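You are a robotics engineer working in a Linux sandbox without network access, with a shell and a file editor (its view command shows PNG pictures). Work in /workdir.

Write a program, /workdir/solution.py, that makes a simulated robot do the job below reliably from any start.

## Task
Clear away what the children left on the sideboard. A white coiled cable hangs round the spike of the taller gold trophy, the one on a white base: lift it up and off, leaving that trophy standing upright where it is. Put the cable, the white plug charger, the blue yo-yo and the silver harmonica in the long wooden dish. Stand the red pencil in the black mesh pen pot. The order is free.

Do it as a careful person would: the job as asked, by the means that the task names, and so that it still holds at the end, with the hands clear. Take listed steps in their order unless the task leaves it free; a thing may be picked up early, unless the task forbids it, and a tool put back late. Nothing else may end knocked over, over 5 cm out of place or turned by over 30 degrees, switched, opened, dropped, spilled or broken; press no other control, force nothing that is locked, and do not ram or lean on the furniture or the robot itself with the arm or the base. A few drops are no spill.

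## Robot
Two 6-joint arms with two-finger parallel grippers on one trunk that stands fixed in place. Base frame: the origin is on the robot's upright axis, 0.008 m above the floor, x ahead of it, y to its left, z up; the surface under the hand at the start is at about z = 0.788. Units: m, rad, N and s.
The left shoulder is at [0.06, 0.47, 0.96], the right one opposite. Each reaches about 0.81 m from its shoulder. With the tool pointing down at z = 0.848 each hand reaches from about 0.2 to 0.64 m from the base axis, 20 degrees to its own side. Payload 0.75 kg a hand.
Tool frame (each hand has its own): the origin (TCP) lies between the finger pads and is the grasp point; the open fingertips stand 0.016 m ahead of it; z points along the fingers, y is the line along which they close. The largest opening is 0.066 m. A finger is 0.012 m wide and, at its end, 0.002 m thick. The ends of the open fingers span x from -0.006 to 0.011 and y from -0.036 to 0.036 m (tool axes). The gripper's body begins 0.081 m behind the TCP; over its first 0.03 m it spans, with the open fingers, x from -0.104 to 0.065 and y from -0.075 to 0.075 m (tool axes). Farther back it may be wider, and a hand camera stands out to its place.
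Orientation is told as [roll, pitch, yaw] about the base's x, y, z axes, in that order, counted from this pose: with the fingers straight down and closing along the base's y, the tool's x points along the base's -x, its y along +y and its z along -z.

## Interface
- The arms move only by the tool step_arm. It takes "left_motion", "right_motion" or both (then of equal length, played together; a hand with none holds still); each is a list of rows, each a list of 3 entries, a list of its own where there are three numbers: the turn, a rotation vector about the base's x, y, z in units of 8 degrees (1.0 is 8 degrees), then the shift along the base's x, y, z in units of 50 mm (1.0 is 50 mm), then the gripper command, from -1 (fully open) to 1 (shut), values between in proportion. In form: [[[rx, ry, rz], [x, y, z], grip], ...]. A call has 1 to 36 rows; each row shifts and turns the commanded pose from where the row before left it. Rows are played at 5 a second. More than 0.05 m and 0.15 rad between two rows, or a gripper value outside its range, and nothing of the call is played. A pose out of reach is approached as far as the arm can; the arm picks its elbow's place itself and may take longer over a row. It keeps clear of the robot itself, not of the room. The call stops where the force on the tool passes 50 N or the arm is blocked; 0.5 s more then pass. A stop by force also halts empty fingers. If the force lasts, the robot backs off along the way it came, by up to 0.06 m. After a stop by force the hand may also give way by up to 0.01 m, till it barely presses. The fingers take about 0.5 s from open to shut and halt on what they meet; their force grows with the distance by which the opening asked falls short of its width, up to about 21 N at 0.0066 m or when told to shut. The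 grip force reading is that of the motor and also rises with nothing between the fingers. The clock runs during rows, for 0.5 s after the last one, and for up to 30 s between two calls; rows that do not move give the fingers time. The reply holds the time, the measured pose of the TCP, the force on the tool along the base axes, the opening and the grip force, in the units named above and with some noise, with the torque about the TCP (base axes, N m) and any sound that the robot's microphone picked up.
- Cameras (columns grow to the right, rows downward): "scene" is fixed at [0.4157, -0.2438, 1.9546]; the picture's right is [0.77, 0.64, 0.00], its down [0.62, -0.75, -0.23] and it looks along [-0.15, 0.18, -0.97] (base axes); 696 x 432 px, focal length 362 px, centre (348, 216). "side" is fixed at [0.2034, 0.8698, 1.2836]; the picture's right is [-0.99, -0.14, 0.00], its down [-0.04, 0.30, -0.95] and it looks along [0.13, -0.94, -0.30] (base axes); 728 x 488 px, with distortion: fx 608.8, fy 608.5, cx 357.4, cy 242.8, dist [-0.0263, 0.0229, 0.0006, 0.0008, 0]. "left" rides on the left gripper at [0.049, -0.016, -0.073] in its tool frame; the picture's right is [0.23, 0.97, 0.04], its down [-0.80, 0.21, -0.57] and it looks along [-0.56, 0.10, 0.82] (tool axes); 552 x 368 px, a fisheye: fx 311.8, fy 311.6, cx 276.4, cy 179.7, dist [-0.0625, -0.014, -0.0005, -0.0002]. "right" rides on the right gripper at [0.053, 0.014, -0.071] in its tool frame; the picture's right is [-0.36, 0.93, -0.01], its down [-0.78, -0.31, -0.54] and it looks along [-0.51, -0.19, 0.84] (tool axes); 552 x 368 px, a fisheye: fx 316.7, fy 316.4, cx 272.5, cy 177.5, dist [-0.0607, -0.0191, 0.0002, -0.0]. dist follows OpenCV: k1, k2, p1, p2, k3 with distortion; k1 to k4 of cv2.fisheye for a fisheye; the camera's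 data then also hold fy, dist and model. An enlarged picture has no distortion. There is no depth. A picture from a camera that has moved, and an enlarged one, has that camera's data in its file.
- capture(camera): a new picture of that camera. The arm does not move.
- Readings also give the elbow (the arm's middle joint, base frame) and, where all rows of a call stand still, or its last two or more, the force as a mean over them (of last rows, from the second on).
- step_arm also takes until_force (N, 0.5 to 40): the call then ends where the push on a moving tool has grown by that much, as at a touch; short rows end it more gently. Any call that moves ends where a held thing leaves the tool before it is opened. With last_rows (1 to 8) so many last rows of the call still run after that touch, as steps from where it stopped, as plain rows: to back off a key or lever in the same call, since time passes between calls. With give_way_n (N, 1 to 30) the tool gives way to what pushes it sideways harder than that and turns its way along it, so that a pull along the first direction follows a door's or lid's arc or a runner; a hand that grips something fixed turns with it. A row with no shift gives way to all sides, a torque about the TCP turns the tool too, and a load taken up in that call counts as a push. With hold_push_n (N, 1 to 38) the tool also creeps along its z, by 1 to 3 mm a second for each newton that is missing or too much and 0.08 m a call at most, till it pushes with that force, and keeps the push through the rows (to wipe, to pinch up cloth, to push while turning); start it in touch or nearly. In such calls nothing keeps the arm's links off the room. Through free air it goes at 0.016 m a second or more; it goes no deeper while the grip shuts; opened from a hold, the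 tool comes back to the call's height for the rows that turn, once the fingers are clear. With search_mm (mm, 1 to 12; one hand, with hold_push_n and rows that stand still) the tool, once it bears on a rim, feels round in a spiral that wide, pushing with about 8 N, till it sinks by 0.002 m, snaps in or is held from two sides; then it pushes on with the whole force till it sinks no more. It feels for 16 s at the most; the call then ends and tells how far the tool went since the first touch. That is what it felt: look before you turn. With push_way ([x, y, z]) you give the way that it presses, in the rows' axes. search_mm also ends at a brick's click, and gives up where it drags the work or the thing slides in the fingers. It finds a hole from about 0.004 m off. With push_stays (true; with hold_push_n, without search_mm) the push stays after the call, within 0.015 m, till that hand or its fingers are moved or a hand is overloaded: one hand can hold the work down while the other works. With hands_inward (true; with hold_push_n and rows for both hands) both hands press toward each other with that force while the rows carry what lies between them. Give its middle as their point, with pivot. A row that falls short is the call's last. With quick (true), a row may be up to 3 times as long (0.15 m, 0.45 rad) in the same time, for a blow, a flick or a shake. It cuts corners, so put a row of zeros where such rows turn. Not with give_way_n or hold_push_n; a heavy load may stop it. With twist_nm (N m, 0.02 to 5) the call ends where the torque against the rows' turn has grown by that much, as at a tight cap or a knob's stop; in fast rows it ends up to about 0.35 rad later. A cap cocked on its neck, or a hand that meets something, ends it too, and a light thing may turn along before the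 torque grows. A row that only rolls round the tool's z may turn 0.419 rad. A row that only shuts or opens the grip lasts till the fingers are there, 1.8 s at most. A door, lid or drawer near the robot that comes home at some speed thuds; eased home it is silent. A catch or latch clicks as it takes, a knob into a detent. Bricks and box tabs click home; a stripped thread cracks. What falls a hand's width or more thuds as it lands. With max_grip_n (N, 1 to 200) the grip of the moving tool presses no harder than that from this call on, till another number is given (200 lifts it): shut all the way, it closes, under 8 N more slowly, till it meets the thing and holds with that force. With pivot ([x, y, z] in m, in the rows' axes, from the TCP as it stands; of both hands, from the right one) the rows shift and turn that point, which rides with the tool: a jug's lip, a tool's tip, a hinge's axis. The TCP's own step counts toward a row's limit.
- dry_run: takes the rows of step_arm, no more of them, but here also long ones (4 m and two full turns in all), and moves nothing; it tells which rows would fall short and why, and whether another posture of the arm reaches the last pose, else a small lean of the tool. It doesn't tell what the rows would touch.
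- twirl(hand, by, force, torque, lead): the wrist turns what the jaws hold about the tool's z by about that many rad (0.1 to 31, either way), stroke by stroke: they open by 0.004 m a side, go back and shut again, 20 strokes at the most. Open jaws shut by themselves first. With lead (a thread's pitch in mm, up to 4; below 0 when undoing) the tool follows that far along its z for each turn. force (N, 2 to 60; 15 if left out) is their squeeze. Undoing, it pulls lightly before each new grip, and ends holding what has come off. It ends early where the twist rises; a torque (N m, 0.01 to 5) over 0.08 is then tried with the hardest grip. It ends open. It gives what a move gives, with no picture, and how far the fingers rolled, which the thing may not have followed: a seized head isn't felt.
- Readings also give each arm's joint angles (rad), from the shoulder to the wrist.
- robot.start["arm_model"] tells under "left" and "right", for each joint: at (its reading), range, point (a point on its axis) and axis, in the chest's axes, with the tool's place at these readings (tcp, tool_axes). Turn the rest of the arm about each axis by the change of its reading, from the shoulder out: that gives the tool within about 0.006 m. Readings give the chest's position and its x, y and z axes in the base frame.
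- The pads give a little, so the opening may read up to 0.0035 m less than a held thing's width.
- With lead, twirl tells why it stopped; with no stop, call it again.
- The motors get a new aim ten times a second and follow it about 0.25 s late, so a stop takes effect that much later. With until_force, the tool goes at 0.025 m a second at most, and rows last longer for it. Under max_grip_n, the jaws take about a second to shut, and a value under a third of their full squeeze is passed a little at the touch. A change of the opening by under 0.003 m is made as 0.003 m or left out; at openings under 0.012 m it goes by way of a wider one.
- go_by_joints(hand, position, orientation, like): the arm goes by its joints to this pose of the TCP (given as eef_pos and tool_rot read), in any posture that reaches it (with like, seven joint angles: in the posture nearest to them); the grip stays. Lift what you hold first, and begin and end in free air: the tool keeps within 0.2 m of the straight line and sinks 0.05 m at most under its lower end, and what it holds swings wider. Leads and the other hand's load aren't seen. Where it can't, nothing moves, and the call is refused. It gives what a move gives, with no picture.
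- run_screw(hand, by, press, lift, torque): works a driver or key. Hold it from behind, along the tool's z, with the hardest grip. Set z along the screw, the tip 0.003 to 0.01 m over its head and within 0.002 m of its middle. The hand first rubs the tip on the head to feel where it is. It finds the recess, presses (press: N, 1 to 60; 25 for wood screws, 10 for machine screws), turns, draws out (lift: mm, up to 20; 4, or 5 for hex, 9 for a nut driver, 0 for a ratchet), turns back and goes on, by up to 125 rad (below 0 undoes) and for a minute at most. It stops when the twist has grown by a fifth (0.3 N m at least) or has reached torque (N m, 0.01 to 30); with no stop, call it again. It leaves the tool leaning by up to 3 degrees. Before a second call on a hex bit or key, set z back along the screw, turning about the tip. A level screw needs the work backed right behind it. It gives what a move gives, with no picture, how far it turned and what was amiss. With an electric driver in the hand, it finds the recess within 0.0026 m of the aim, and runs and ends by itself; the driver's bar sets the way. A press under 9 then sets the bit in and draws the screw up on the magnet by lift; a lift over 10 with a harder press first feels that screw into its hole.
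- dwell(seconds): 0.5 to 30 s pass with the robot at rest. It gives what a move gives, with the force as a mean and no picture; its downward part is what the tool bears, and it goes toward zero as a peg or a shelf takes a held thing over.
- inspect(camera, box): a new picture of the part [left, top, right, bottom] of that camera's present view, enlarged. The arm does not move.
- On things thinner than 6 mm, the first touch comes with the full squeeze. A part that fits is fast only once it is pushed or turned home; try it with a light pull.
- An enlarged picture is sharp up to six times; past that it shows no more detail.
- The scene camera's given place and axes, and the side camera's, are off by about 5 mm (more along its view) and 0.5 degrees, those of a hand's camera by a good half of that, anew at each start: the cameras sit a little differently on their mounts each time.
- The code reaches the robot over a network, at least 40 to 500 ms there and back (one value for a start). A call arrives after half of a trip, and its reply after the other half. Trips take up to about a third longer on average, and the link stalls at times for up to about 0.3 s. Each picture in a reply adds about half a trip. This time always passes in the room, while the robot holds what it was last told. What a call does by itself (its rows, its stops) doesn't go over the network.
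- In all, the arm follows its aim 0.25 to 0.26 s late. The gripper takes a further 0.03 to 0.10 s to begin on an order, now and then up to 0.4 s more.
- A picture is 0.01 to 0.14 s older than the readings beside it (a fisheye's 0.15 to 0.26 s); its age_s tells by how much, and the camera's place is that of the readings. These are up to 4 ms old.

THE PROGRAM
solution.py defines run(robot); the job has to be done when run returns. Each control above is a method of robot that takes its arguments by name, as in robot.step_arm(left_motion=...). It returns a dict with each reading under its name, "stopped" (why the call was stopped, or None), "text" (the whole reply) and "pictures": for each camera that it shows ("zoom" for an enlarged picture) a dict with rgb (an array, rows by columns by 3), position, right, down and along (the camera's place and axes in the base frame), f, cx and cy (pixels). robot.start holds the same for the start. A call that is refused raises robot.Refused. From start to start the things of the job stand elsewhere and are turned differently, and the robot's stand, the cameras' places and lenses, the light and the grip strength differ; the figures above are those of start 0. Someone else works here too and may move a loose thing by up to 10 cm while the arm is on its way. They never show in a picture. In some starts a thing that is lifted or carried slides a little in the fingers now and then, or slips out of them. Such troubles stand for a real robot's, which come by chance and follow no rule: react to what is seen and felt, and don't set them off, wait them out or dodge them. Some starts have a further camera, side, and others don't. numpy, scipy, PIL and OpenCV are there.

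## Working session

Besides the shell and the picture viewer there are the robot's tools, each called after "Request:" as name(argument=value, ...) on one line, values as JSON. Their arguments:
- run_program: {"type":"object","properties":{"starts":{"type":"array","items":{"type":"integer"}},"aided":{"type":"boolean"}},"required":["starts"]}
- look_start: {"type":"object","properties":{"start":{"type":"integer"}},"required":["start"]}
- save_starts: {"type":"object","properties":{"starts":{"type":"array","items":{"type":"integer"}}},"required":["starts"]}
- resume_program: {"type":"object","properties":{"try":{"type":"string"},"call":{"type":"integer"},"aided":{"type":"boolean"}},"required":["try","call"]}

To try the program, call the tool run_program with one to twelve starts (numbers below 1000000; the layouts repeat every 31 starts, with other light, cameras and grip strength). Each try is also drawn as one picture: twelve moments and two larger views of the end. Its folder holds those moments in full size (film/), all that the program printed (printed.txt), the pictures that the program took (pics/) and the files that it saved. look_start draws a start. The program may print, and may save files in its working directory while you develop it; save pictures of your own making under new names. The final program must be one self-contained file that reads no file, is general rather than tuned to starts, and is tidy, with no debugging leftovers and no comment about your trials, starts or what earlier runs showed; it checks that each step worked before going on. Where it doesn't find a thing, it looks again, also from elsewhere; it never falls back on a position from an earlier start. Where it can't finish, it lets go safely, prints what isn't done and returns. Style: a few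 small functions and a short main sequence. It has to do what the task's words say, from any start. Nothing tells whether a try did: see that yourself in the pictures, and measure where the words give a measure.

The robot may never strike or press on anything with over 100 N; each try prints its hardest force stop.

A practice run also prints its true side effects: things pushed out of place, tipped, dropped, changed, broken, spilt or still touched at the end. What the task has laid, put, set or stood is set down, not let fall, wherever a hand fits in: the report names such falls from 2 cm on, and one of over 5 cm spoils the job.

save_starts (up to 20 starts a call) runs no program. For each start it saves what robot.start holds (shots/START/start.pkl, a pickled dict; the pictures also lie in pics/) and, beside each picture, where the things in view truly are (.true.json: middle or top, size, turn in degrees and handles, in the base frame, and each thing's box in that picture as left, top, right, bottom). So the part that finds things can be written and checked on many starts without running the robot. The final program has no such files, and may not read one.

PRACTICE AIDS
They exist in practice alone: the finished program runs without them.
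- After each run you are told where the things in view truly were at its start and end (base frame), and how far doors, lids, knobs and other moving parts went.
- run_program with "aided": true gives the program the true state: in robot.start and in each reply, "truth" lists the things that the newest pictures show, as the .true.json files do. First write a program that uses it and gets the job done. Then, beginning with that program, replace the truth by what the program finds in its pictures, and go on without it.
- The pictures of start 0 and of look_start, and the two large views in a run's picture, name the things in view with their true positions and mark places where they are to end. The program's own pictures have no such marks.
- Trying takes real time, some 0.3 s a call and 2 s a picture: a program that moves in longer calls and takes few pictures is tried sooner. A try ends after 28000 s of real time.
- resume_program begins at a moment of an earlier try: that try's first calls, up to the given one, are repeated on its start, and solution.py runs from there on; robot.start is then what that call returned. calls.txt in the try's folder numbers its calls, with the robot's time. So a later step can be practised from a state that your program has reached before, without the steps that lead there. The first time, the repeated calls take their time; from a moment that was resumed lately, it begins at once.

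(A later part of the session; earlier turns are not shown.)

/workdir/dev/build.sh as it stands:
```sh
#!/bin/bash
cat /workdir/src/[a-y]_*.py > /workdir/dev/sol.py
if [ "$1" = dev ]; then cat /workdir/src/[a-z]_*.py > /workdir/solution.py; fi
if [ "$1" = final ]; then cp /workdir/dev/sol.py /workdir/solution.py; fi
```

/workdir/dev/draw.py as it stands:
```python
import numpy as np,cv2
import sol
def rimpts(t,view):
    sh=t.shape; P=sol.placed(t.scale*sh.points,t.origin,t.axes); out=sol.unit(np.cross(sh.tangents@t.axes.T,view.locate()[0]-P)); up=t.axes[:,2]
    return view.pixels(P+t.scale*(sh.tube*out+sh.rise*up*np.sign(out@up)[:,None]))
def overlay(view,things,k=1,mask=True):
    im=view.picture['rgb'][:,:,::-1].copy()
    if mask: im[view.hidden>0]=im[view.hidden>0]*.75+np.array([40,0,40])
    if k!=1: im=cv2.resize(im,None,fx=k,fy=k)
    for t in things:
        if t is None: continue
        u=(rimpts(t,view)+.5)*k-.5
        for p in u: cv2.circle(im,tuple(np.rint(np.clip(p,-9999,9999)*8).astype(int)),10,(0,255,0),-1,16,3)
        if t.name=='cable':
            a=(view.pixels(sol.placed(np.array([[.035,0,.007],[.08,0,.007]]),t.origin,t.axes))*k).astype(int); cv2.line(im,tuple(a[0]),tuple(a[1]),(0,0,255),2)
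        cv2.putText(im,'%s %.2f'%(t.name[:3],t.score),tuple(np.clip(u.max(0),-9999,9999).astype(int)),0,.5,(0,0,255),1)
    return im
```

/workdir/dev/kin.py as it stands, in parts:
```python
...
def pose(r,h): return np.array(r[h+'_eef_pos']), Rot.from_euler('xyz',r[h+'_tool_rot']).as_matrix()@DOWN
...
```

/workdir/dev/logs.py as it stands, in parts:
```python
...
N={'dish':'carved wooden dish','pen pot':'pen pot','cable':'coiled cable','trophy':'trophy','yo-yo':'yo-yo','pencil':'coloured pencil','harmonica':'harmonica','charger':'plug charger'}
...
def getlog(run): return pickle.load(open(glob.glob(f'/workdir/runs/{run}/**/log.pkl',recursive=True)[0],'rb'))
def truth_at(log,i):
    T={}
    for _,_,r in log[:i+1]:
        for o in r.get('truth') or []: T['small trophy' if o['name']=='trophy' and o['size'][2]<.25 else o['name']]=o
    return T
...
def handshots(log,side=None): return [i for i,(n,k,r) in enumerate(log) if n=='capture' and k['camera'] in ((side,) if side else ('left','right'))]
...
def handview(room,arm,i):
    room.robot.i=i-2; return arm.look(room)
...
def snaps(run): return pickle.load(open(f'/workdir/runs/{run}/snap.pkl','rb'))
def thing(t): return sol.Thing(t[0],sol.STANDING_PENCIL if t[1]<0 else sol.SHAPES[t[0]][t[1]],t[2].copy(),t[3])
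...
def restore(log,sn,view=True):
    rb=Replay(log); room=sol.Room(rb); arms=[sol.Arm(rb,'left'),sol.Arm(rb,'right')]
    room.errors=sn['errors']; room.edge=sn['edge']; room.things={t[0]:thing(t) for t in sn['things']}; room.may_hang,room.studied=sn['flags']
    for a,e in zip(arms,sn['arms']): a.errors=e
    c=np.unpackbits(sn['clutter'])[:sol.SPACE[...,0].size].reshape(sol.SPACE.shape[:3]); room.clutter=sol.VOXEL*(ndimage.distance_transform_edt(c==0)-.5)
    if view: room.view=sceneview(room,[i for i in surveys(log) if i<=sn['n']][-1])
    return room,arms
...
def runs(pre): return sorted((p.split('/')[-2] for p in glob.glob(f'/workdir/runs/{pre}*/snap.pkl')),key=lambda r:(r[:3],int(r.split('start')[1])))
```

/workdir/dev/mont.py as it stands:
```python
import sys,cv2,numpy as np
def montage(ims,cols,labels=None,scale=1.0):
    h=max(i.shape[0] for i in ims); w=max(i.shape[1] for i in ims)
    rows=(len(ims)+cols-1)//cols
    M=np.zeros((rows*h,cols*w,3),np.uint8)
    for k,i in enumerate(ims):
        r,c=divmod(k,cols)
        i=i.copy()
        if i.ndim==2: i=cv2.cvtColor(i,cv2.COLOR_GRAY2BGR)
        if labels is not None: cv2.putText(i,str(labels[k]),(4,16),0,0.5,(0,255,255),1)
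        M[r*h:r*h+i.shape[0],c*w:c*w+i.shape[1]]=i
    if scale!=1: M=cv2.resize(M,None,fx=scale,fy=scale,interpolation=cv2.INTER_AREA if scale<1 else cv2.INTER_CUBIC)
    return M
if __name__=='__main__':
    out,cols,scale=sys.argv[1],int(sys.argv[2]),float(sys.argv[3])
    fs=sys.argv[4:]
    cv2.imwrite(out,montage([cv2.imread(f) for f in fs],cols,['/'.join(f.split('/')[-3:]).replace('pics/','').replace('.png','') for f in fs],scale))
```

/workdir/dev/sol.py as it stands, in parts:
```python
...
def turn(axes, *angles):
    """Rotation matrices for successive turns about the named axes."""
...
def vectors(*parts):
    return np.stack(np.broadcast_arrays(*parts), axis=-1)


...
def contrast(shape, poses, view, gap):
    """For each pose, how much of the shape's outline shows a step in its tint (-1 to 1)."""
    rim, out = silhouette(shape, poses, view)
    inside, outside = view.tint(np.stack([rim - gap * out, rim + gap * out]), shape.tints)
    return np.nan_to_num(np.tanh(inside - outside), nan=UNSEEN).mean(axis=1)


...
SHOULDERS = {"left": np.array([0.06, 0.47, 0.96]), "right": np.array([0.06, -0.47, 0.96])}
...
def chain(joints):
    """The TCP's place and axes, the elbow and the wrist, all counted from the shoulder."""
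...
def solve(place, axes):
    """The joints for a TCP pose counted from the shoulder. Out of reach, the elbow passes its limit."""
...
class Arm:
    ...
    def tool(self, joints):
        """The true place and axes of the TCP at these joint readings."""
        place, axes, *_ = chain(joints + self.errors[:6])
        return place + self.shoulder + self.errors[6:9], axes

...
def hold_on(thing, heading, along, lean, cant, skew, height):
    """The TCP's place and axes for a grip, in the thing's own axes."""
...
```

```bash
cd /workdir && cat dev/logs.py dev/track.py dev/fric3.py dev/fails.py dev/vdish.py
```

```text
import pickle,glob,sys,time,cv2,numpy as np
import sol
from draw import *
from mont import montage
np.set_printoptions(precision=1,suppress=True,linewidth=200)
N={'dish':'carved wooden dish','pen pot':'pen pot','cable':'coiled cable','trophy':'trophy','yo-yo':'yo-yo','pencil':'coloured pencil','harmonica':'harmonica','charger':'plug charger'}
def unpack(r):
    if r.get('pictures'): r=dict(r,pictures={k:dict(p,rgb=cv2.imdecode(p['rgb'],1)) for k,p in r['pictures'].items()})
    return r
def getlog(run): return pickle.load(open(glob.glob(f'/workdir/runs/{run}/**/log.pkl',recursive=True)[0],'rb'))
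def truth_at(log,i):
    T={}
    for _,_,r in log[:i+1]:
        for o in r.get('truth') or []: T['small trophy' if o['name']=='trophy' and o['size'][2]<.25 else o['name']]=o
    return T
class End(Exception): pass
class Replay:
    """strict: plays the log in order"""
    class Refused(Exception): pass
    def __init__(s,log,i=0): s.log=log; s.start=unpack(log[0][2]); s.i=i
    def __getattr__(s,name):
        def call(**kw):
            if name=='inspect' and s.log[s.i+1][0]!='inspect': return unpack(s.log[s.i][2])
            s.i+=1
            if s.i>=len(s.log) or s.log[s.i][0]!=name: raise End(s.i,name)
            return unpack(s.log[s.i][2])
        return call
def surveys(log): return [i for i,(n,k,r) in enumerate(log) if n=='capture' and k['camera']=='scene' and i+1<len(log) and log[i+1][0]=='inspect']
def handshots(log,side=None): return [i for i,(n,k,r) in enumerate(log) if n=='capture' and k['camera'] in ((side,) if side else ('left','right'))]
def survey(room,i):
    log=room.robot.log; j=i+1
    while j<len(log) and log[j][0]=='inspect': j+=1
    parts=[unpack(log[k][2])['pictures']['zoom'] for k in range(i+1,j)]
    op=sol.overhead_picture; sol.overhead_picture=lambda w,p,t:op(w,parts,t)
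    room.robot.i=i-1; room.survey(); sol.overhead_picture=op
def handview(room,arm,i):
    room.robot.i=i-2; return arm.look(room)
def setup(run):
    log=getlog(run); rb=Replay(log); room=sol.Room(rb); arms=[sol.Arm(rb,'left'),sol.Arm(rb,'right')]
    survey(room,surveys(log)[0]); return log,room,arms
def roompic(room):
    v=room.view; im=overlay(v,room.things.values(),mask=False)
    for k,col in((2,(255,255,0)),(20,(255,0,255))):
        for p in v.pixels(sol.SPACE[:,:,0][room.clutter[:,:,k]<0]+sol.UP*room.table): cv2.circle(im,(int(p[0])+k//8,int(p[1])),1,col,-1)
    y=np.array([-.7,.7]); e=v.pixels(sol.vectors(room.edge[0]+room.edge[1]*y,y,room.table)).astype(int); cv2.line(im,tuple(e[0]),tuple(e[1]),(0,0,255),1)
    return im[150:790,100:1350]
from scipy import ndimage
def snaps(run): return pickle.load(open(f'/workdir/runs/{run}/snap.pkl','rb'))
def thing(t): return sol.Thing(t[0],sol.STANDING_PENCIL if t[1]<0 else sol.SHAPES[t[0]][t[1]],t[2].copy(),t[3])
def sceneview(room,i,arm=None):
    log=room.robot.log; j=i+1
    while j<len(log) and log[j][0]=='inspect': j+=1
    parts=[unpack(log[k][2])['pictures']['zoom'] for k in range(i+1,j)]
    op=sol.overhead_picture; sol.overhead_picture=lambda w,p,t:op(w,parts,t)
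    room.robot.i=i-1; v=room.scene_view(False,arm); sol.overhead_picture=op; return v
def restore(log,sn,view=True):
    rb=Replay(log); room=sol.Room(rb); arms=[sol.Arm(rb,'left'),sol.Arm(rb,'right')]
    room.errors=sn['errors']; room.edge=sn['edge']; room.things={t[0]:thing(t) for t in sn['things']}; room.may_hang,room.studied=sn['flags']
    for a,e in zip(arms,sn['arms']): a.errors=e
    c=np.unpackbits(sn['clutter'])[:sol.SPACE[...,0].size].reshape(sol.SPACE.shape[:3]); room.clutter=sol.VOXEL*(ndimage.distance_transform_edt(c==0)-.5)
    if view: room.view=sceneview(room,[i for i in surveys(log) if i<=sn['n']][-1])
    return room,arms
def crop(view,things,X,half,size=360,mask=True):
    c=view.pixels(np.array(X)); d=np.linalg.norm(view.locate()[0]-X); h=half*view.picture['f']/d; k=size/2/h
    im=overlay(view,things,k,mask); return cv2.getRectSubPix(im,(size,size),tuple(map(float,c*k)))
def runs(pre): return sorted((p.split('/')[-2] for p in glob.glob(f'/workdir/runs/{pre}*/snap.pkl')),key=lambda r:(r[:3],int(r.split('start')[1])))
from logs import *
from scipy.spatial.transform import Rotation as Rot
import os
def moves(run):
    log=getlog(run); st=log[0][2]; out=[]; cmd={}; last={}
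    def meas(r,h): return np.array(r[h+'_eef_pos'])-sol.SHOULDERS[h], sol.turn('zyxy',*r[h+'_tool_rot'][::-1],np.pi)
    for h in('left','right'): cmd[h]=meas(st,h); last[h]=sol.solve(*cmd[h])
    for i,(n,k,r) in enumerate(log):
        if n=='dwell':
            for h in cmd:
                q=sol.solve(*meas(r,h)); out.append(dict(i=i,h=h,q0=last[h],q=q,path=np.array([sol.solve(*cmd[h])]*2),kind='dwell')); last[h]=q
        if n!='step_arm': continue
        h=[x for x in k if x.endswith('motion')][0][:-7]; p,R=cmd[h]; path=[sol.solve(p,R)]
        for w,d,g in k[h+'_motion']:
            p=p+np.array(d)*.05; R=Rot.from_rotvec(np.radians(8)*np.array(w)).as_matrix()@R; path.append(sol.solve(p,R))
        cmd[h]=(p,R); q=sol.solve(*meas(r,h))
        if r['stopped']: cmd[h]=meas(r,h)
        else: out.append(dict(i=i,h=h,q0=last[h],q=q,path=np.array(path),kind='step',F=r[h+'_wrist_force']))
        last[h]=q
    return out
if __name__=='__main__':
    M={s:moves(f'008_start{s}') for s in(0,1,2,3,6,9)}; pickle.dump(M,open('/tmp/moves.pkl','wb'))
    np.set_printoptions(precision=2)
    for s,a,b in((0,82,92),(0,212,219),(6,236,242)):
        for m in M[s]:
            if a<=m['i']<=b and m['h']=='right': print(m['i'],len(m['path'])-1,'dcmd',np.degrees(m['path'][-1]-m['path'][0])[:5],'dq',np.degrees(m['q']-m['q0'])[:5],'cmd-q',np.degrees(m['path'][-1]-m['q'])[:5],'r %.2f'%sol.length(sol.chain(m['q'])[3][:2]))
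from common import *
from kin import *
from calib2 import torque
from scipy.optimize import least_squares
np.set_printoptions(precision=2,suppress=True,linewidth=250)
def jac(h,q):
    _,R,_,P=fk(h,np.r_[[q],q+np.eye(6)*1e-5])
    return np.c_[(P[1:]-P[0]),Rot.from_matrix(R[1:]@R[0].T).as_rotvec()]/1e-5
h='right'; ALL=[]
for s in(0,5,17):
    log,rec=pickle.load(open(f'../runs/005_start{s}/log.pkl','rb')); rec=[r for r in rec if r[0]==h][:48]
    Q=np.array([ik(h,*pose(r[2],h)) for r in rec]); G=torque(h,Q)
    tau=np.array([jac(h,q)@np.r_[r[2][h+'_wrist_force'],r[2][h+'_ft_torque']] for q,r in zip(Q,rec)])
    CP=np.array([r[1][0] for r in rec]); CR=np.array([r[1][1] for r in rec])
    def res(x):
        P,R,_,_=fk(h,Q-np.radians(x[:6]*tau+np.r_[0,x[6:8],0,0,0]*G))
        return np.c_[(P-CP-x[8:11]/1e3)*1e3,np.degrees(Rot.from_matrix(R@(CR@Rot.from_rotvec(np.radians(x[11:14])).as_matrix()).transpose(0,2,1)).as_rotvec())*3]
    f=least_squares(lambda x:res(x).ravel(),np.zeros(14)); e=res(f.x)/[1,1,1,3,3,3]
    print(s,'compl deg/Nm',f.x[:6],'sag',f.x[6:8],'init',f.x[8:]); print('  rms',e.std(0),'diff rms',np.diff(e,axis=0).std(0))
    mv=np.degrees(np.diff(Q,axis=0)); ALL.append((mv,tau[1:],G[1:]))
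    for j in range(6):
        a=tau[1:,j][mv[:,j]>.3]; b=tau[1:,j][mv[:,j]<-.3]; print('   j%d + %.2f %.2f  - %.2f %.2f'%(j+1,a.mean(),a.std(),b.mean(),b.std()),end=';')
    print()
mv,tau,G=[np.concatenate(a) for a in zip(*ALL)]
k=abs(mv[:,1])>.3; o=np.c_[mv[k,1],tau[k,1],G[k,1]]; print(o[np.lexsort((o[:,2],o[:,0]>0))].T.round(1))
import sys,glob,re
for d in sorted(glob.glob('/workdir/runs/'+sys.argv[1]+'*')):
    try: L=open(d+'/notes.txt').read().split('\n')
    except Exception: continue
    print('==',d[14:],[re.search(r'\(.*\)',l).group() for l in L if 'adjust' in l][-1:]); cur=[]
    for l in L:
        if 'MOVE' in l: cur=[l.split(' [')[0]]
        elif 'grip 66.0 ->' in l or 'pick_up' in l or ('route' in l and 'None' not in l): pass
        else: cur.append(re.sub(r' +',' ',l))
        if 'END False' in l: print(' ; '.join(cur))
from logs import *
ims=[];lab=[]
for run in [r for p in sys.argv[1:] for r in runs(p)]:
    log=getlog(run); SN=snaps(run); row=[]
    for k,s in enumerate(SN[:-1]):
        if s['tag']=='end':
            mv=[x for x in SN[:k] if x['tag']=='move'][-1]['move']; room,arms=restore(log,s,False)
            if mv[2]=='dish' and room.is_done(mv[1][0]):
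                exp=room.things[mv[1][0]]; room2,_=restore(log,SN[k+1]); got=room2.things.get(exp.name)
                exp.score=got.score if got and room2.is_done(exp.name) else 0
                row.append(crop(room2.view,[exp,room.things['dish']],room.things['dish'].origin,.17,400)[80:320])
    row=(row+[np.zeros((240,400,3),np.uint8)]*4)[:4]; ims+=row; lab+=[run[4:]]*4
cv2.imwrite('../view/m1.png',montage(ims,4,lab))
```

```bash
cd /workdir && cat runs/008_start9/notes.txt | cut -c1-220 | grep -v route | head -150; ls runs/008_start9; du -sh runs; df -h /workdir | tail -1
```

```text
[9 12.2] SURVEY  |dish 0.75 5 -2 |pen  0.69 5 -2 |cabl 0.81 -8 9 |trop 0.31 4 1 |yo-y 0.91 4 -3 |penc 0.87 6 -2 |harm 0.93 5 -1 |char 0.86 2 -1
[48 103.7] adjust (68, np.float64(0.63)) cpu 2.2
[48 103.7] adjust (69, np.float64(0.57)) cpu 1.8
[48 103.7] adjust (69, np.float64(0.59)) cpu 1.9
[48 103.7] calibrate 0.0005871214006602249 cpu 22.5
[53 103.7] SURVEY  |dish 0.75 2 -1 |pen  0.69 2 -1 |cabl 0.80 -8 10 |trop 0.36 2 3 |yo-y 0.91 0 -0 |penc 0.87 2 -0 |harm 0.94 1 -0 |char 0.87 -1 1
[63 150.8] study_trophy None cpu 1.5
[64 156.7] plan left yo-yo dish 599.4 cpu 1.2
[64 156.7] plan right yo-yo dish 2.1 cpu 1.2
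[64 156.7] MOVE right yo-yo dish 2.1 [0.99, -0.04, 0.43, -0.03, -0.03, 0.24, 0.03, -0.01, -0.11, 0.54, 0.27, -0.7, 0.03, 0.01, -0.62]
[65 160.4]   grip 66.0 -> 66.0
[69 167.3]   grip 66.0 -> 66.0
[73 172.2]   slide True [0.9 0.7 0.1] [ -8.7 -10.5   4.4] w 66.0
[74 173.6]   grip 0.0 -> 56.4
[75 174.9]   slide False [-5.3 -2.5 -8.2] [11.4 13.6 -6.7] w 56.4
[76 176.8]   slide True [0.4 3.9 1.8] [ 2.8  2.3 -7.4] w 56.4
[76 176.8] pick_up True cpu 0.1
[80 183.1] still_there dish True
[81 185.2]   slide False [-5.4 -5.2 26.9] [5.  3.7 5.2] w 56.3
[82 186.8]   slide False [ -0.2  -4.1 -10.7] [-10.7  -4.5   0. ] w 56.3
[82 186.8] plan right yo-yo dish 1.9 cpu 1.3
[86 191.1] still_there dish True
[87 193.4]   slide False [-5.5  1.4 35.9] [4.8 3.1 5.2] w 56.3
[88 195.2]   slide False [1.4 1.5 9.4] [11.8  4.4 -6.5] w 56.3
[88 195.2] plan right yo-yo dish 1.9 cpu 1.2
[92 199.4] still_there dish True
[96 205.3]   slide True [0.3 2.3 3.2] [5.8 1.4 4.6] w 56.3
[97 207.1]   grip 70.3 -> 66.0
[98 209.3]   slide True [1.7 1.8 5.2] [28.4 13.7 -1.7] w 66.0
[98 209.3] set_down True cpu 4.5
[99 215.0] END True hover fix [-0.1 -1.   0. ] 0.96
[104 215.0] SURVEY  |dish 0.74 2 -1 |pen  0.69 2 -1 |cabl 0.80 -7 13 |trop 0.46 1 1 |yo-y* 0.91 2 -2 |penc 0.87 2 -0 |harm 0.93 1 -0 |char 0.86 -1 1
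[104 215.0] plan left charger dish 506.0 cpu 1.4
[104 215.0] plan right charger dish 281.6 cpu 1.4
[104 215.0] plan left charger table 4.2 cpu 1.3
[104 215.0] plan right charger table 403.9 cpu 1.4
[104 215.0] MOVE left charger table 4.2 [-1.82, -0.02, -0.41, -0.11, -0.01, 0.04, -0.05, -0.07, -0.09, -0.89, -0.05, -0.26, 0.02, -0.04, -1.8]
[105 224.5]   grip 66.0 -> 66.0
[109 234.3]   grip 52.3 -> 52.0
[113 239.1]   slide True [1.7 0.5 0.6] [-10.2   6.8   3.2] w 52.0
[114 240.6]   grip 0.0 -> 38.8
[115 241.9]   slide True [-2.6 -2.  -8.3] [ 27.5 -23.2  -4.6] w 38.8
[116 244.0]   slide True [-1.8  3.8 -3.8] [ 28.1 -22.5  -2.2] w 38.8
[116 244.0] pick_up True cpu 1.3
[123 267.3]   slide True [ 0.2  0.3 -0.1] [0.1 1.3 3.9] w 38.7
[124 269.1]   grip 52.7 -> 52.7
[125 271.4]   slide True [-1.3  1.1  1.2] [ 11.2 -16.2  -4.8] w 52.7
[125 271.4] set_down True cpu 1.4
[126 278.4] END True hover fix [-1.2  0.3  0. ] 0.97
[131 278.4] SURVEY  |dish 0.75 2 -1 |pen  0.66 2 -2 |cabl 0.80 -7 13 |trop 0.46 1 1 |yo-y* 0.91 2 -2 |penc 0.87 2 -0 |harm 0.94 1 -1 |char 0.88 1 3
[131 278.4] plan left charger dish 432.3 cpu 1.4
[131 278.4] plan right charger dish 3.0 cpu 1.5
[131 278.4] MOVE right charger dish 3.0 [2.77, 0.07, 0.39, 0.03, 0.01, -0.08, -0.01, 0.0, 0.0, -0.1, 0.02, -0.47, 0.05, -0.01, -2.76]
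[132 285.6]   grip 66.0 -> 66.0
[136 292.8]   grip 52.3 -> 52.0
[140 297.7]   slide True [3.  4.1 5.5] [ -9.7 -11.7   3.4] w 52.0
[141 299.2]   grip 0.0 -> 37.7
[142 300.6]   slide True [-3.7 -1.6 -7.3] [ 5.5  5.7 -8.1] w 37.7
[143 302.4]   slide True [2.1 3.8 5.9] [ 0.9  0.7 -8.6] w 37.7
[143 302.4] pick_up True cpu 0.1
[147 309.1] still_there dish True
[151 314.8]   slide True [-1.4 -1.4 -0. ] [-24.3  -6.7   4.5] w 37.7
[152 316.8]   grip 51.7 -> 51.7
[153 319.2]   slide False [ 5.7  1.  11.6] [27.6  9.3 -2.1] w 51.7
[153 319.2] set_down True cpu 0.7
[155 326.9] END True hover fix [-0.2 -2.2  0. ] 0.81
[160 326.9] SURVEY  |dish 0.75 2 -1 |pen  0.69 2 -1 |cabl 0.80 -7 13 |trop 0.46 1 1 |yo-y* 0.90 2 -2 |penc 0.87 2 -0 |harm 0.94 1 -1 |char* 0.99 5 0
[160 326.9] plan left harmonica dish 390.1 cpu 1.2
[160 326.9] plan right harmonica dish 5.9 cpu 1.3
[160 326.9] MOVE right harmonica dish 5.9 [-0.6, -0.2, -0.51, -0.1, 0.08, -0.09, -0.02, -0.1, 0.35, -0.62, 0.09, 0.04, -0.07, 0.13, -3.53]
[161 334.6]   grip 66.0 -> 65.7
[165 341.9]   grip 41.6 -> 41.7
[169 346.8]   slide True [ 0.7 -0.1 -0.1] [2.8 4.8 4.8] w 41.7
[170 348.2]   grip 0.0 -> 28.8
[171 349.5]   slide True [1.5 2.7 1.7] [13.1 18.  -6.3] w 28.8
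[172 351.4]   slide True [0.5 2.4 1.6] [12.2 17.8 -4.5] w 28.8
[172 351.4] pick_up True cpu 0.1
[177 363.2] still_there dish True
[178 365.4]   slide False [ 2.8 -1.2 54.8] [9.3 4.1 0.7] w 28.7
[179 366.4]   slide True [ 1.4 -1.6 -5.6] [34.5 13.8 -1.1] w 28.7
[179 366.4] plan right harmonica dish 5.2 cpu 1.3
[183 371.2] still_there dish True
[187 377.1]   slide True [1.9 1.5 5.9] [14.7  5.3 11.8] w 28.6
[188 379.1]   grip 42.6 -> 42.7
[189 381.5]   slide False [-4.1  0.8  9. ] [-1.6 -0.5 -9.3] w 42.6
[189 381.5] set_down True cpu 2.7
[191 388.5] END True hover fix [-2.  -0.7  0. ] 0.96
[196 388.5] SURVEY  |dish 0.74 3 -1 |pen  0.70 2 -1 |cabl 0.80 -7 13 |trop 0.46 1 1 |yo-y* 0.91 2 -1 |penc 0.87 2 -0 |harm* 0.64 3 -6 |char* 0.80 5 -0
[196 388.5] plan left cable dish 616.1 cpu 1.5
[196 388.5] plan right cable dish 5374.3 cpu 1.5
[196 388.5] plan left cable table 6.3 cpu 1.3
[196 388.5] plan right cable table 5375.6 cpu 1.2
[196 388.5] MOVE left cable table 6.3 [3.03, -0.27, -0.98, 0.21, 0.0, -0.23, -0.08, -0.35, -0.12, -0.8, -0.27, -0.47, 0.08, -0.13, -1.6]
[197 398.9]   grip 66.0 -> 65.7
[201 406.6]   grip 24.0 -> 24.2
[205 411.4]   slide True [-1.2  0.  -0.1] [-1.8 -0.5  5. ] w 24.2
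[206 412.8]   grip 0.0 -> 4.8
[207 414.2]   slide True [ 0.3 -1.6 -6.7] [-16.5  11.2  -6.4] w 4.8
[210 419.6]   slide True [0.5 0.6 2.1] [ 1.5 -0.8 -6.4] w 4.8
[210 419.6] pick_up True cpu 0.2
[215 439.8]   slide False [ 3.9 -4.7 46.7] [ 1.4 -0.9  3.9] w 4.8
[216 440.9]   slide True [ 2.6 -2.3 -3.5] [ 24.8 -27.5  -4.4] w 4.8
[216 440.9] plan left cable dish 530.1 cpu 1.5
[216 440.9] plan left cable table 4.6 cpu 1.4
[221 450.1]   slide True [0.6 0.7 1.8] [-2.9  1.6  4.4] w 4.8
[222 452.1]   grip 18.8 -> 18.8
[223 454.2]   slide False [-3.3  8.5 -9.4] [ 21.  -23.1  -3.4] w 18.8
[223 454.2] set_down True cpu 4.9
[224 462.7] END True hover fix [1.4 2.5 0. ] 0.64
[229 462.7] SURVEY  |dish 0.75 3 -1 |pen  0.67 2 -1 |cabl 0.84 10 -10 |trop 0.46 1 1 |yo-y* 0.91 2 -1 |penc 0.86 2 -0 |harm* 0.63 2 -6 |char* 0.79 5 -0
[229 462.7] plan left cable dish 645.6 cpu 1.4
[229 462.7] plan right cable dish 7.9 cpu 1.6
[229 462.7] MOVE right cable dish 7.9 [-0.91, 0.1, 0.09, -0.05, 0.03, 0.02, 0.11, -0.1, -0.25, -0.52, 0.36, 0.51, 0.17, -0.1, 1.77]
[230 471.0]   grip 66.0 -> 65.6
[234 478.0]   grip 23.8 -> 24.0
[238 482.7]   slide True [-0.1  0.2  1.3] [2.5 3.2 5. ] w 24.0
[239 484.1]   grip 0.0 -> 4.8
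[240 485.5]   slide True [0.4 1.6 1.2] [12.1 14.7 -4.8] w 4.8
[241 487.1]   slide True [1.2 1.4 1.2] [12.1 13.6 -3.5] w 4.8
[241 487.1] pick_up True cpu 0.2
[246 495.6] still_there dish True
[250 501.2]   slide True [-0.7  0.7  1. ] [8.9 2.4 6.9] w 4.7
[251 503.0]   grip 18.7 -> 18.7
[252 505.2]   slide True [ 0.4 -1.3 -1.9] [-1.1  0.5 -7.7] w 18.7
[252 505.2] set_down True cpu 0.7
[254 513.6] END True hover fix [-0.  -0.4  0. ] 0.87
[259 513.6] SURVEY  |dish 0.75 3 -1 |pen  0.68 2 -1 |cabl* 0.71 -1 -32 |trop 0.46 1 1 |yo-y* 0.91 2 -2 |penc 0.87 2 -0 |harm* 0.63 2 -12 |char* 0.68 4 -0
[259 513.6] plan left pencil pen pot 6.4 cpu 1.0
[259 513.6] plan right pencil pen pot 2.9 cpu 1.1
[259 513.6] MOVE right pencil pen pot 2.9 [0.8, 1.0, -0.72, 0.05, -0.0, 0.04, -0.05, 0.02, -0.06, -0.45, 0.05, -0.54, 0.01, 0.01, 1.23]
[260 521.7]   grip 66.0 -> 65.8
[264 530.0]   grip 21.3 -> 21.8
[268 534.8]   slide True [-2.3  0.5  2.1] [-13.2 -12.8   8.6] w 21.4
[269 536.1]   grip 0.0 -> 6.6
[270 537.5]   slide True [-6.2 -0.9 -4.1] [-0.3 -2.2 -7.9] w 6.5
[271 539.3]   slide True [-0.5 -0.3 -1.5] [-1.6 -0.8 -9.4] w 6.5
[271 539.3] pick_up True cpu 0.2
[276 551.0] still_there pen pot True
[280 558.2]   slide True [-0.  -0.7  2. ] [ 3.7 -0.8  7.6] w 6.5
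[281 560.5]   grip 20.5 -> 20.5
[282 562.7]   slide True [-2.5 -4.1 -4.1] [13.3  4.5 -3.2] w 20.5
[282 562.7] set_down True cpu 0.8
[284 568.1] END True hover fix [0.1 0.6 0. ] 0.71
[289 568.1] SURVEY  |dish 0.74 3 -1 |pen  0.68 2 -0 |cable NONE |trop 0.46 1 1 |yo-y* 0.91 2 -1 |penc* 0.00 9 9 |harmonica NONE |char* 0.90 5 -0
[313 635.4] look_for None cpu 6.4
[335 697.0] look_for None cpu 3.0
[345 719.5] look_for None cpu 3.3
[345 719.5] plan left harmonica dish 437.5 cpu 1.1
[345 719.5] plan right harmonica dish 4711.1 cpu 1.2
[345 719.5] plan left harmonica table 85.8 cpu 1.1
calls.txt
film
film.png
log.pkl
notes.txt
pics
printed.txt
snap.pkl
solution.py
900M	runs
/dev/vda        252G  2.6G   79G   4% /
```

```bash
cd /workdir/dev && ./build.sh && cat vcable.py && python3 vcable.py 008
```

```text
from logs import *
ims=[];lab=[]
for run in [r for p in sys.argv[1:] for r in runs(p)]:
    log=getlog(run); SN=snaps(run); mv=[k for k,s in enumerate(SN) if s['tag']=='move' and s['move'][1][0]=='cable']
    if not mv: continue
    k=mv[0]; room,arms=restore(log,SN[k]); th=[room.things['cable'],room.things['trophy']]
    H=[i for i in handshots(log,'left') if i>SN[1]['n']][:3]+[[i for i in handshots(log) if i>SN[k]['n']][0]]
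    for v in [room.view]+[handview(room,arms[log[i][1]['camera']=='right'],i) for i in H]: ims.append(crop(v,th,th[0].origin,.1,330)); lab.append(run[4:])
cv2.imwrite('../view/m1.png',montage(ims,5,lab))
```

View /workdir/view/m1.png

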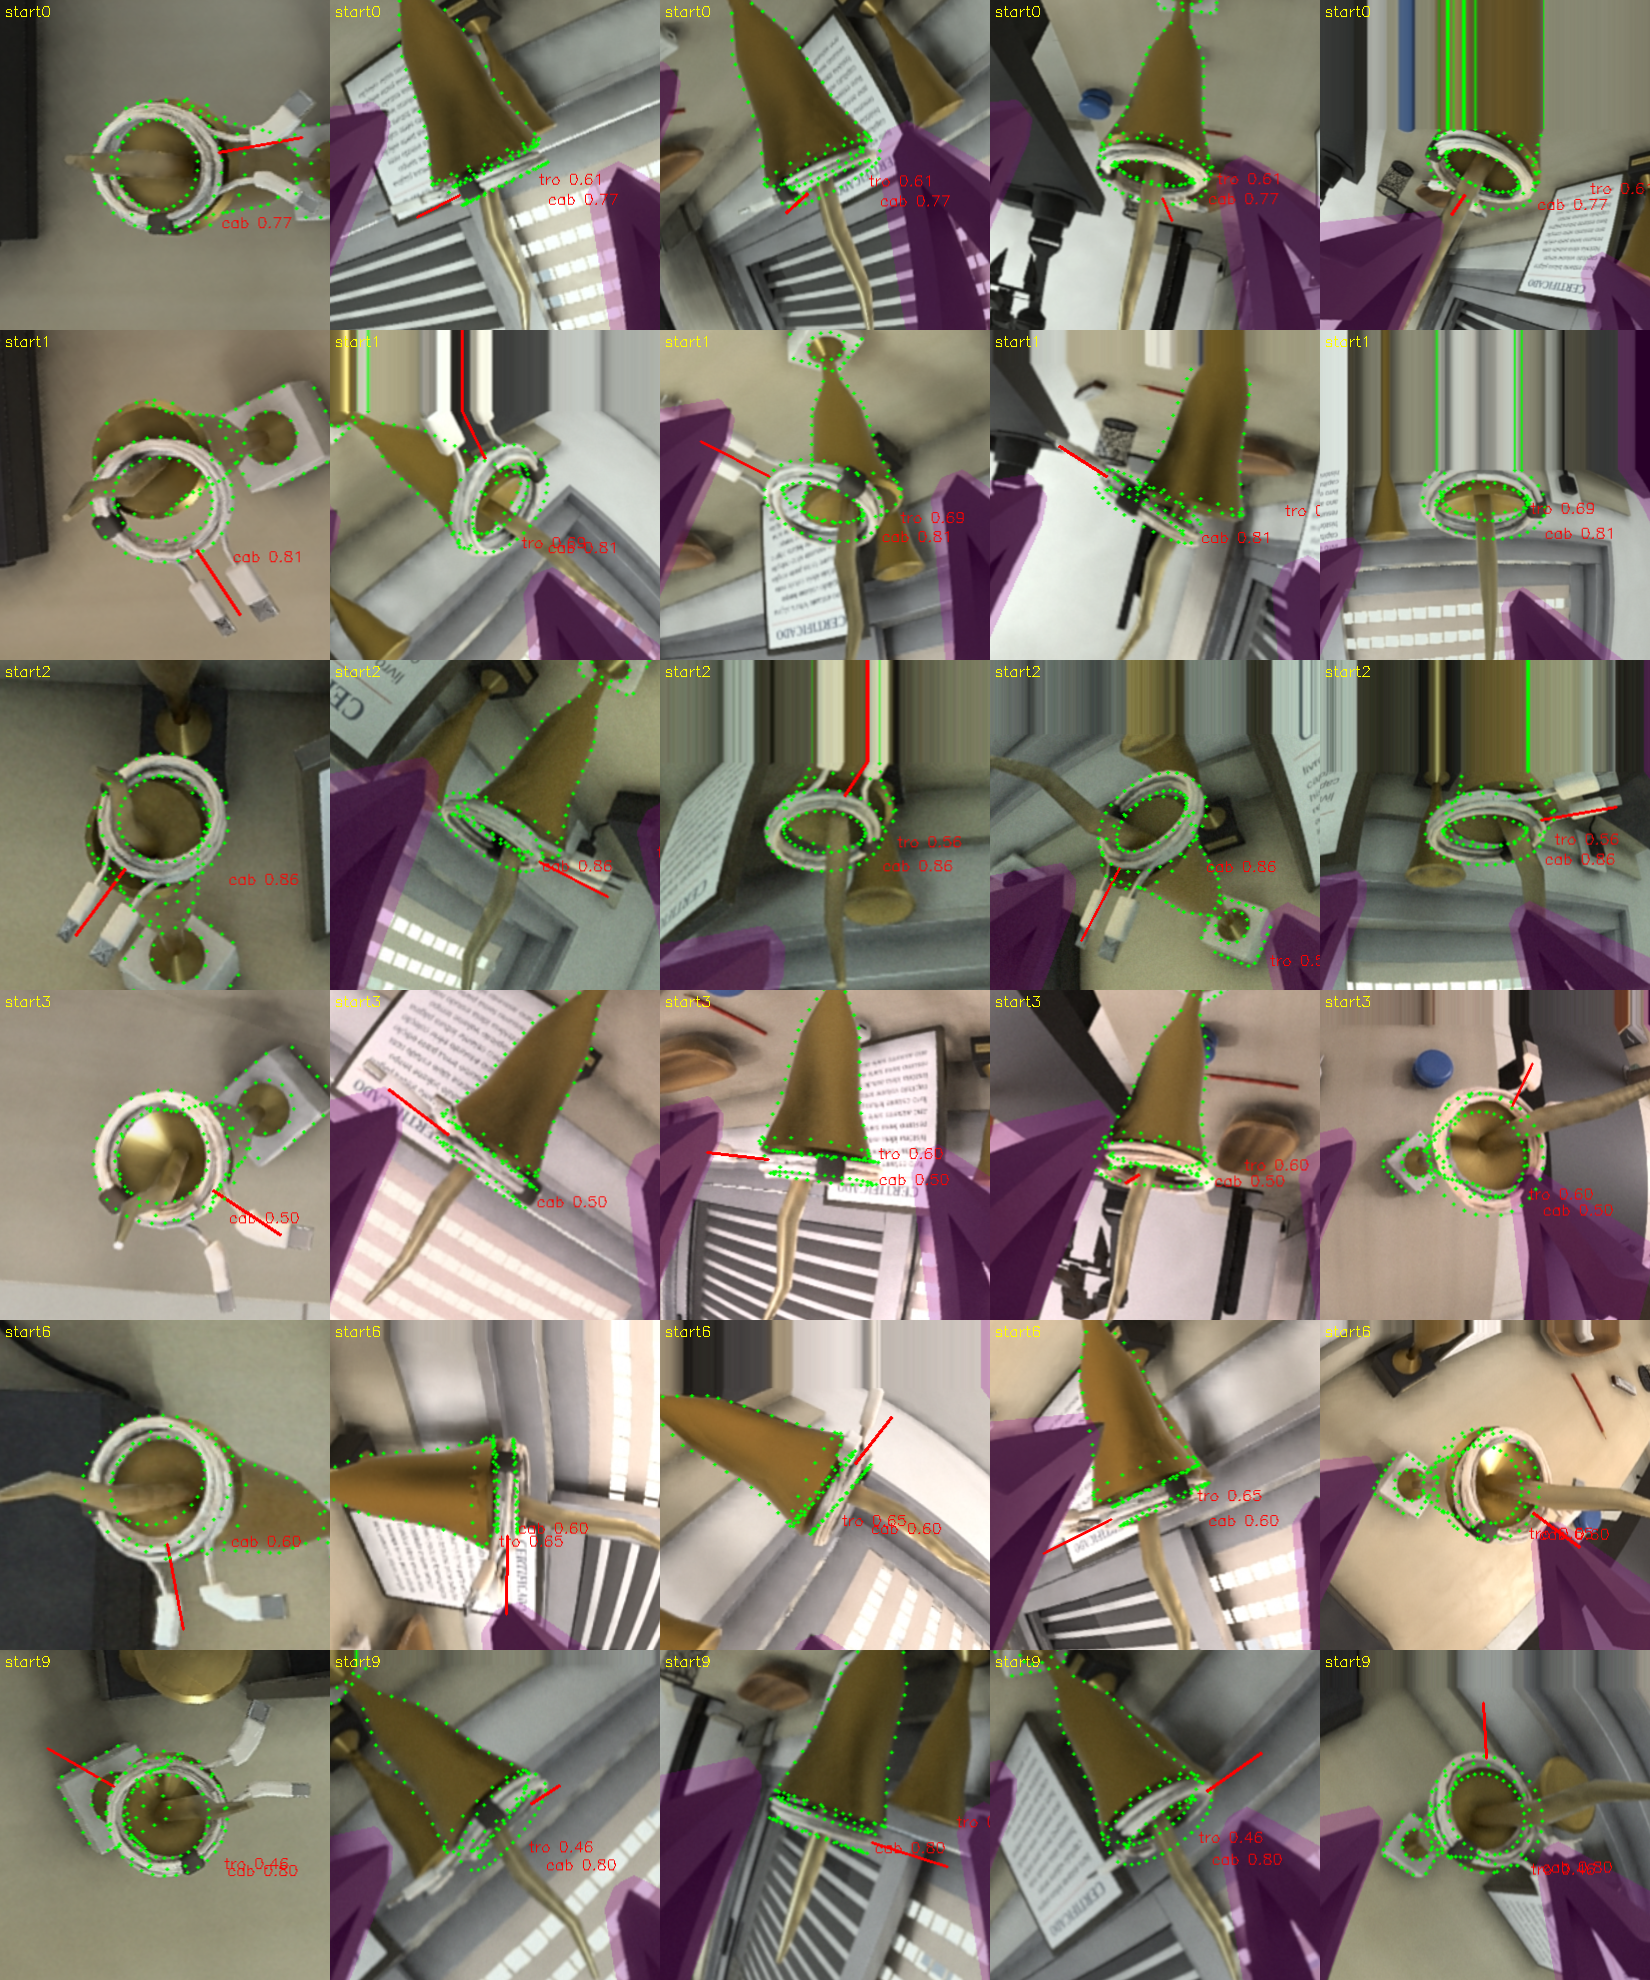

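```bash
cd /workdir/dev && cat > t13.py <<'E'
from logs import *
from scipy.spatial.transform import Rotation as Rot
from scipy.optimize import least_squares
def load(run):
    log=getlog(run); out=[]
    meas=lambda r,h:(np.array(r[h+'_eef_pos'])-sol.SHOULDERS[h], sol.turn('zyxy',*r[h+'_tool_rot'][::-1],np.pi))
    for h in('left','right'):
        seq=[]; p,R=meas(log[0][2],h); q0=sol.solve(p,R)
        for i,(n,k,r) in enumerate(log):
            if n=='dwell': q0=sol.solve(*meas(r,h))
            if n!='step_arm' or h+'_motion' not in k: continue
            P=[];RR=[]
            for w,d,g in k[h+'_motion']:
                p=p+np.array(d)*.05; R=Rot.from_rotvec(np.radians(8)*np.array(w)).as_matrix()@R; P.append(p); RR.append(R)
            q=sol.solve(*meas(r,h)); sp=np.median([np.linalg.norm(d) for w,d,g in k[h+'_motion']])*50
            if sp>0: seq.append(dict(i=i,P=np.array(P),R=np.array(RR),q0=q0,q=q,stop=bool(r['stopped']),sp=sp,F=r[h+'_wrist_force'],run=run))
            q0=q
            if r['stopped']: p,R=meas(r,h)
        out.append(seq)
    return out
X0=np.array([2.95,1.3,.18,.15,2.1,.43,.24,.2,.2,0,0,0,0])
def model(q,x):
    _,ax,el,wr=sol.chain(q); o=sol.vectors(np.cos(q[...,0]),np.sin(q[...,0]),0)
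    g2=((wr+.05*ax[...,2])*o).sum(-1); g3=((wr-el+.07*ax[...,2])*o).sum(-1)
    return np.radians(sol.vectors(0,x[0]*g2+x[10],x[1]*g3+x[11],0,0,0)),np.radians(sol.vectors(x[2],x[3]+x[4]*g2,x[5]+x[9]*(g3-.28),x[6],x[7],x[8]))
def sim(seq,x,gain):
    dp=np.zeros(3); dR=np.eye(3); E=[]
    for m in seq:
        c=sol.solve(m['P']+dp,m['R']@dR); s,b=model(c,x); q=m['q0'].copy()
        for ci,si,bi in zip(c,s,b): q=np.clip(q,ci-si-bi,ci-si+bi)
        if m['stop']: dp=np.zeros(3); dR=np.eye(3); E.append(np.zeros(3)); continue
        E.append((sol.chain(m['q'])[0]-sol.chain(q)[0])*1e3)
        on=abs(abs(c[-1]-s[-1]-q)-b[-1])<1e-9
        p,R,*_=sol.chain(c[-1]+gain*np.clip(m['q']-q,-.02,.02)*on); dp=p-m['P'][-1]; dR=m['R'][-1].T@R
    return np.array(E)
if __name__=='__main__':
    S=[s for r in runs(sys.argv[1]) for s in load(r)]; sp=np.array([m['sp'] for s in S for m in s])
    first=np.array([k>0 and s[k-1]['sp']>11 for s in S for k,m in enumerate(s)])&(sp<11)
    for g in(0,.2,.35,.5,.7,1):
        e=np.linalg.norm(np.vstack([sim(s,X0,g) for s in S]),axis=1)
        print(g,'slides',np.percentile(e[sp<11],[50,90,97]),'first',np.percentile(e[first],[50,90,97]),'swings',np.percentile(e[sp>=11],[50,90,97]))
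E
python3 t13.py 008
```

```text
0 slides [19.1 38.2 46.1] first [17.2 35.  43.6] swings [16.8 35.7 44.3]
0.2 slides [ 9.6 22.5 28.5] first [ 9.  21.  28.5] swings [11.7 25.  30.4]
0.35 slides [ 9.3 22.2 30. ] first [ 9.4 22.5 29.9] swings [11.7 25.9 33.8]
0.5 slides [ 9.1 22.7 33.3] first [ 9.1 22.  30.7] swings [12.3 27.5 37.6]
0.7 slides [ 8.5 21.9 35.9] first [ 9.  20.5 30. ] swings [12.  27.9 36.5]
1 slides [ 7.7 24.3 39.4] first [ 7.8 21.3 33.4] swings [12.2 27.8 38.9]
```

```bash
cd /workdir/dev && sed -i 's/s,b=model(c,x); q=m/s,b=model(c,x); s=-s; q=m/' t13.py && python3 t13.py 008
```

```text
0 slides [ 6.7 23.9 26.3] first [ 6.4 23.6 25.8] swings [ 6.2 22.2 25.7]
0.2 slides [1.6 3.5 7.3] first [1.6 4.5 8.5] swings [1.9 4.3 8.5]
0.35 slides [1.5 3.6 6.2] first [1.6 4.1 7. ] swings [1.8 3.9 7.9]
0.5 slides [1.6 3.7 6.2] first [1.7 3.9 6.1] swings [1.7 3.8 7.5]
0.7 slides [1.6 3.7 6.6] first [1.7 3.8 6.1] swings [1.8 4.  8. ]
1 slides [1.7 4.2 8. ] first [1.8 4.  6.3] swings [2.  4.6 8.4]
```

```bash
cd /workdir/dev && cat > vheld.py <<'E'
from logs import *
ims=[];lab=[]
for run in [r for p in sys.argv[1].split(',') for r in runs(p)]:
    log=getlog(run); SN=snaps(run)
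    for k,s in enumerate(SN):
        if s['tag']=='end':
            j=max(j for j in range(k) if SN[j]['tag']=='move'); side,t,goal,ch,cost=SN[j]['move']
            H=[i for i in handshots(log,side) if SN[j]['n']<i<s['n']]
            if len(H)<2 or t[0] not in sys.argv[2:]: continue
            room,arms=restore(log,SN[j],False); arm=arms[side=='right']; v=handview(room,arm,H[-1]); th=thing(t)
            hold,ha=sol.hold_on(th,*ch[None,sol.GRIP].T); p,R=arm.tool(arm.joints); A=R@ha[0].T
            th.pose[:3]=p-A@hold[0]; th.pose[3:6]=sol.Rotation.from_matrix(A).as_euler('XYZ'); th.score=sol.contrast(th.shape,th.pose[None],v,.002)[0]
            T=truth_at(log,H[-1]).get(N[t[0]]); e=(T['centre']-th.origin-A@[{'pencil':.008,'charger':.007,'cable':.022}.get(t[0],0),0,th.shape.height/2])*1e3 if T else ''
            ims.append(overlay(v,[th],1,False)); lab.append(run[4:]+' '+str(e))
cv2.imwrite('../view/m1.png',montage(ims,3,lab))
E
python3 vheld.py 008 pencil cable
```

```text
(no output)
```

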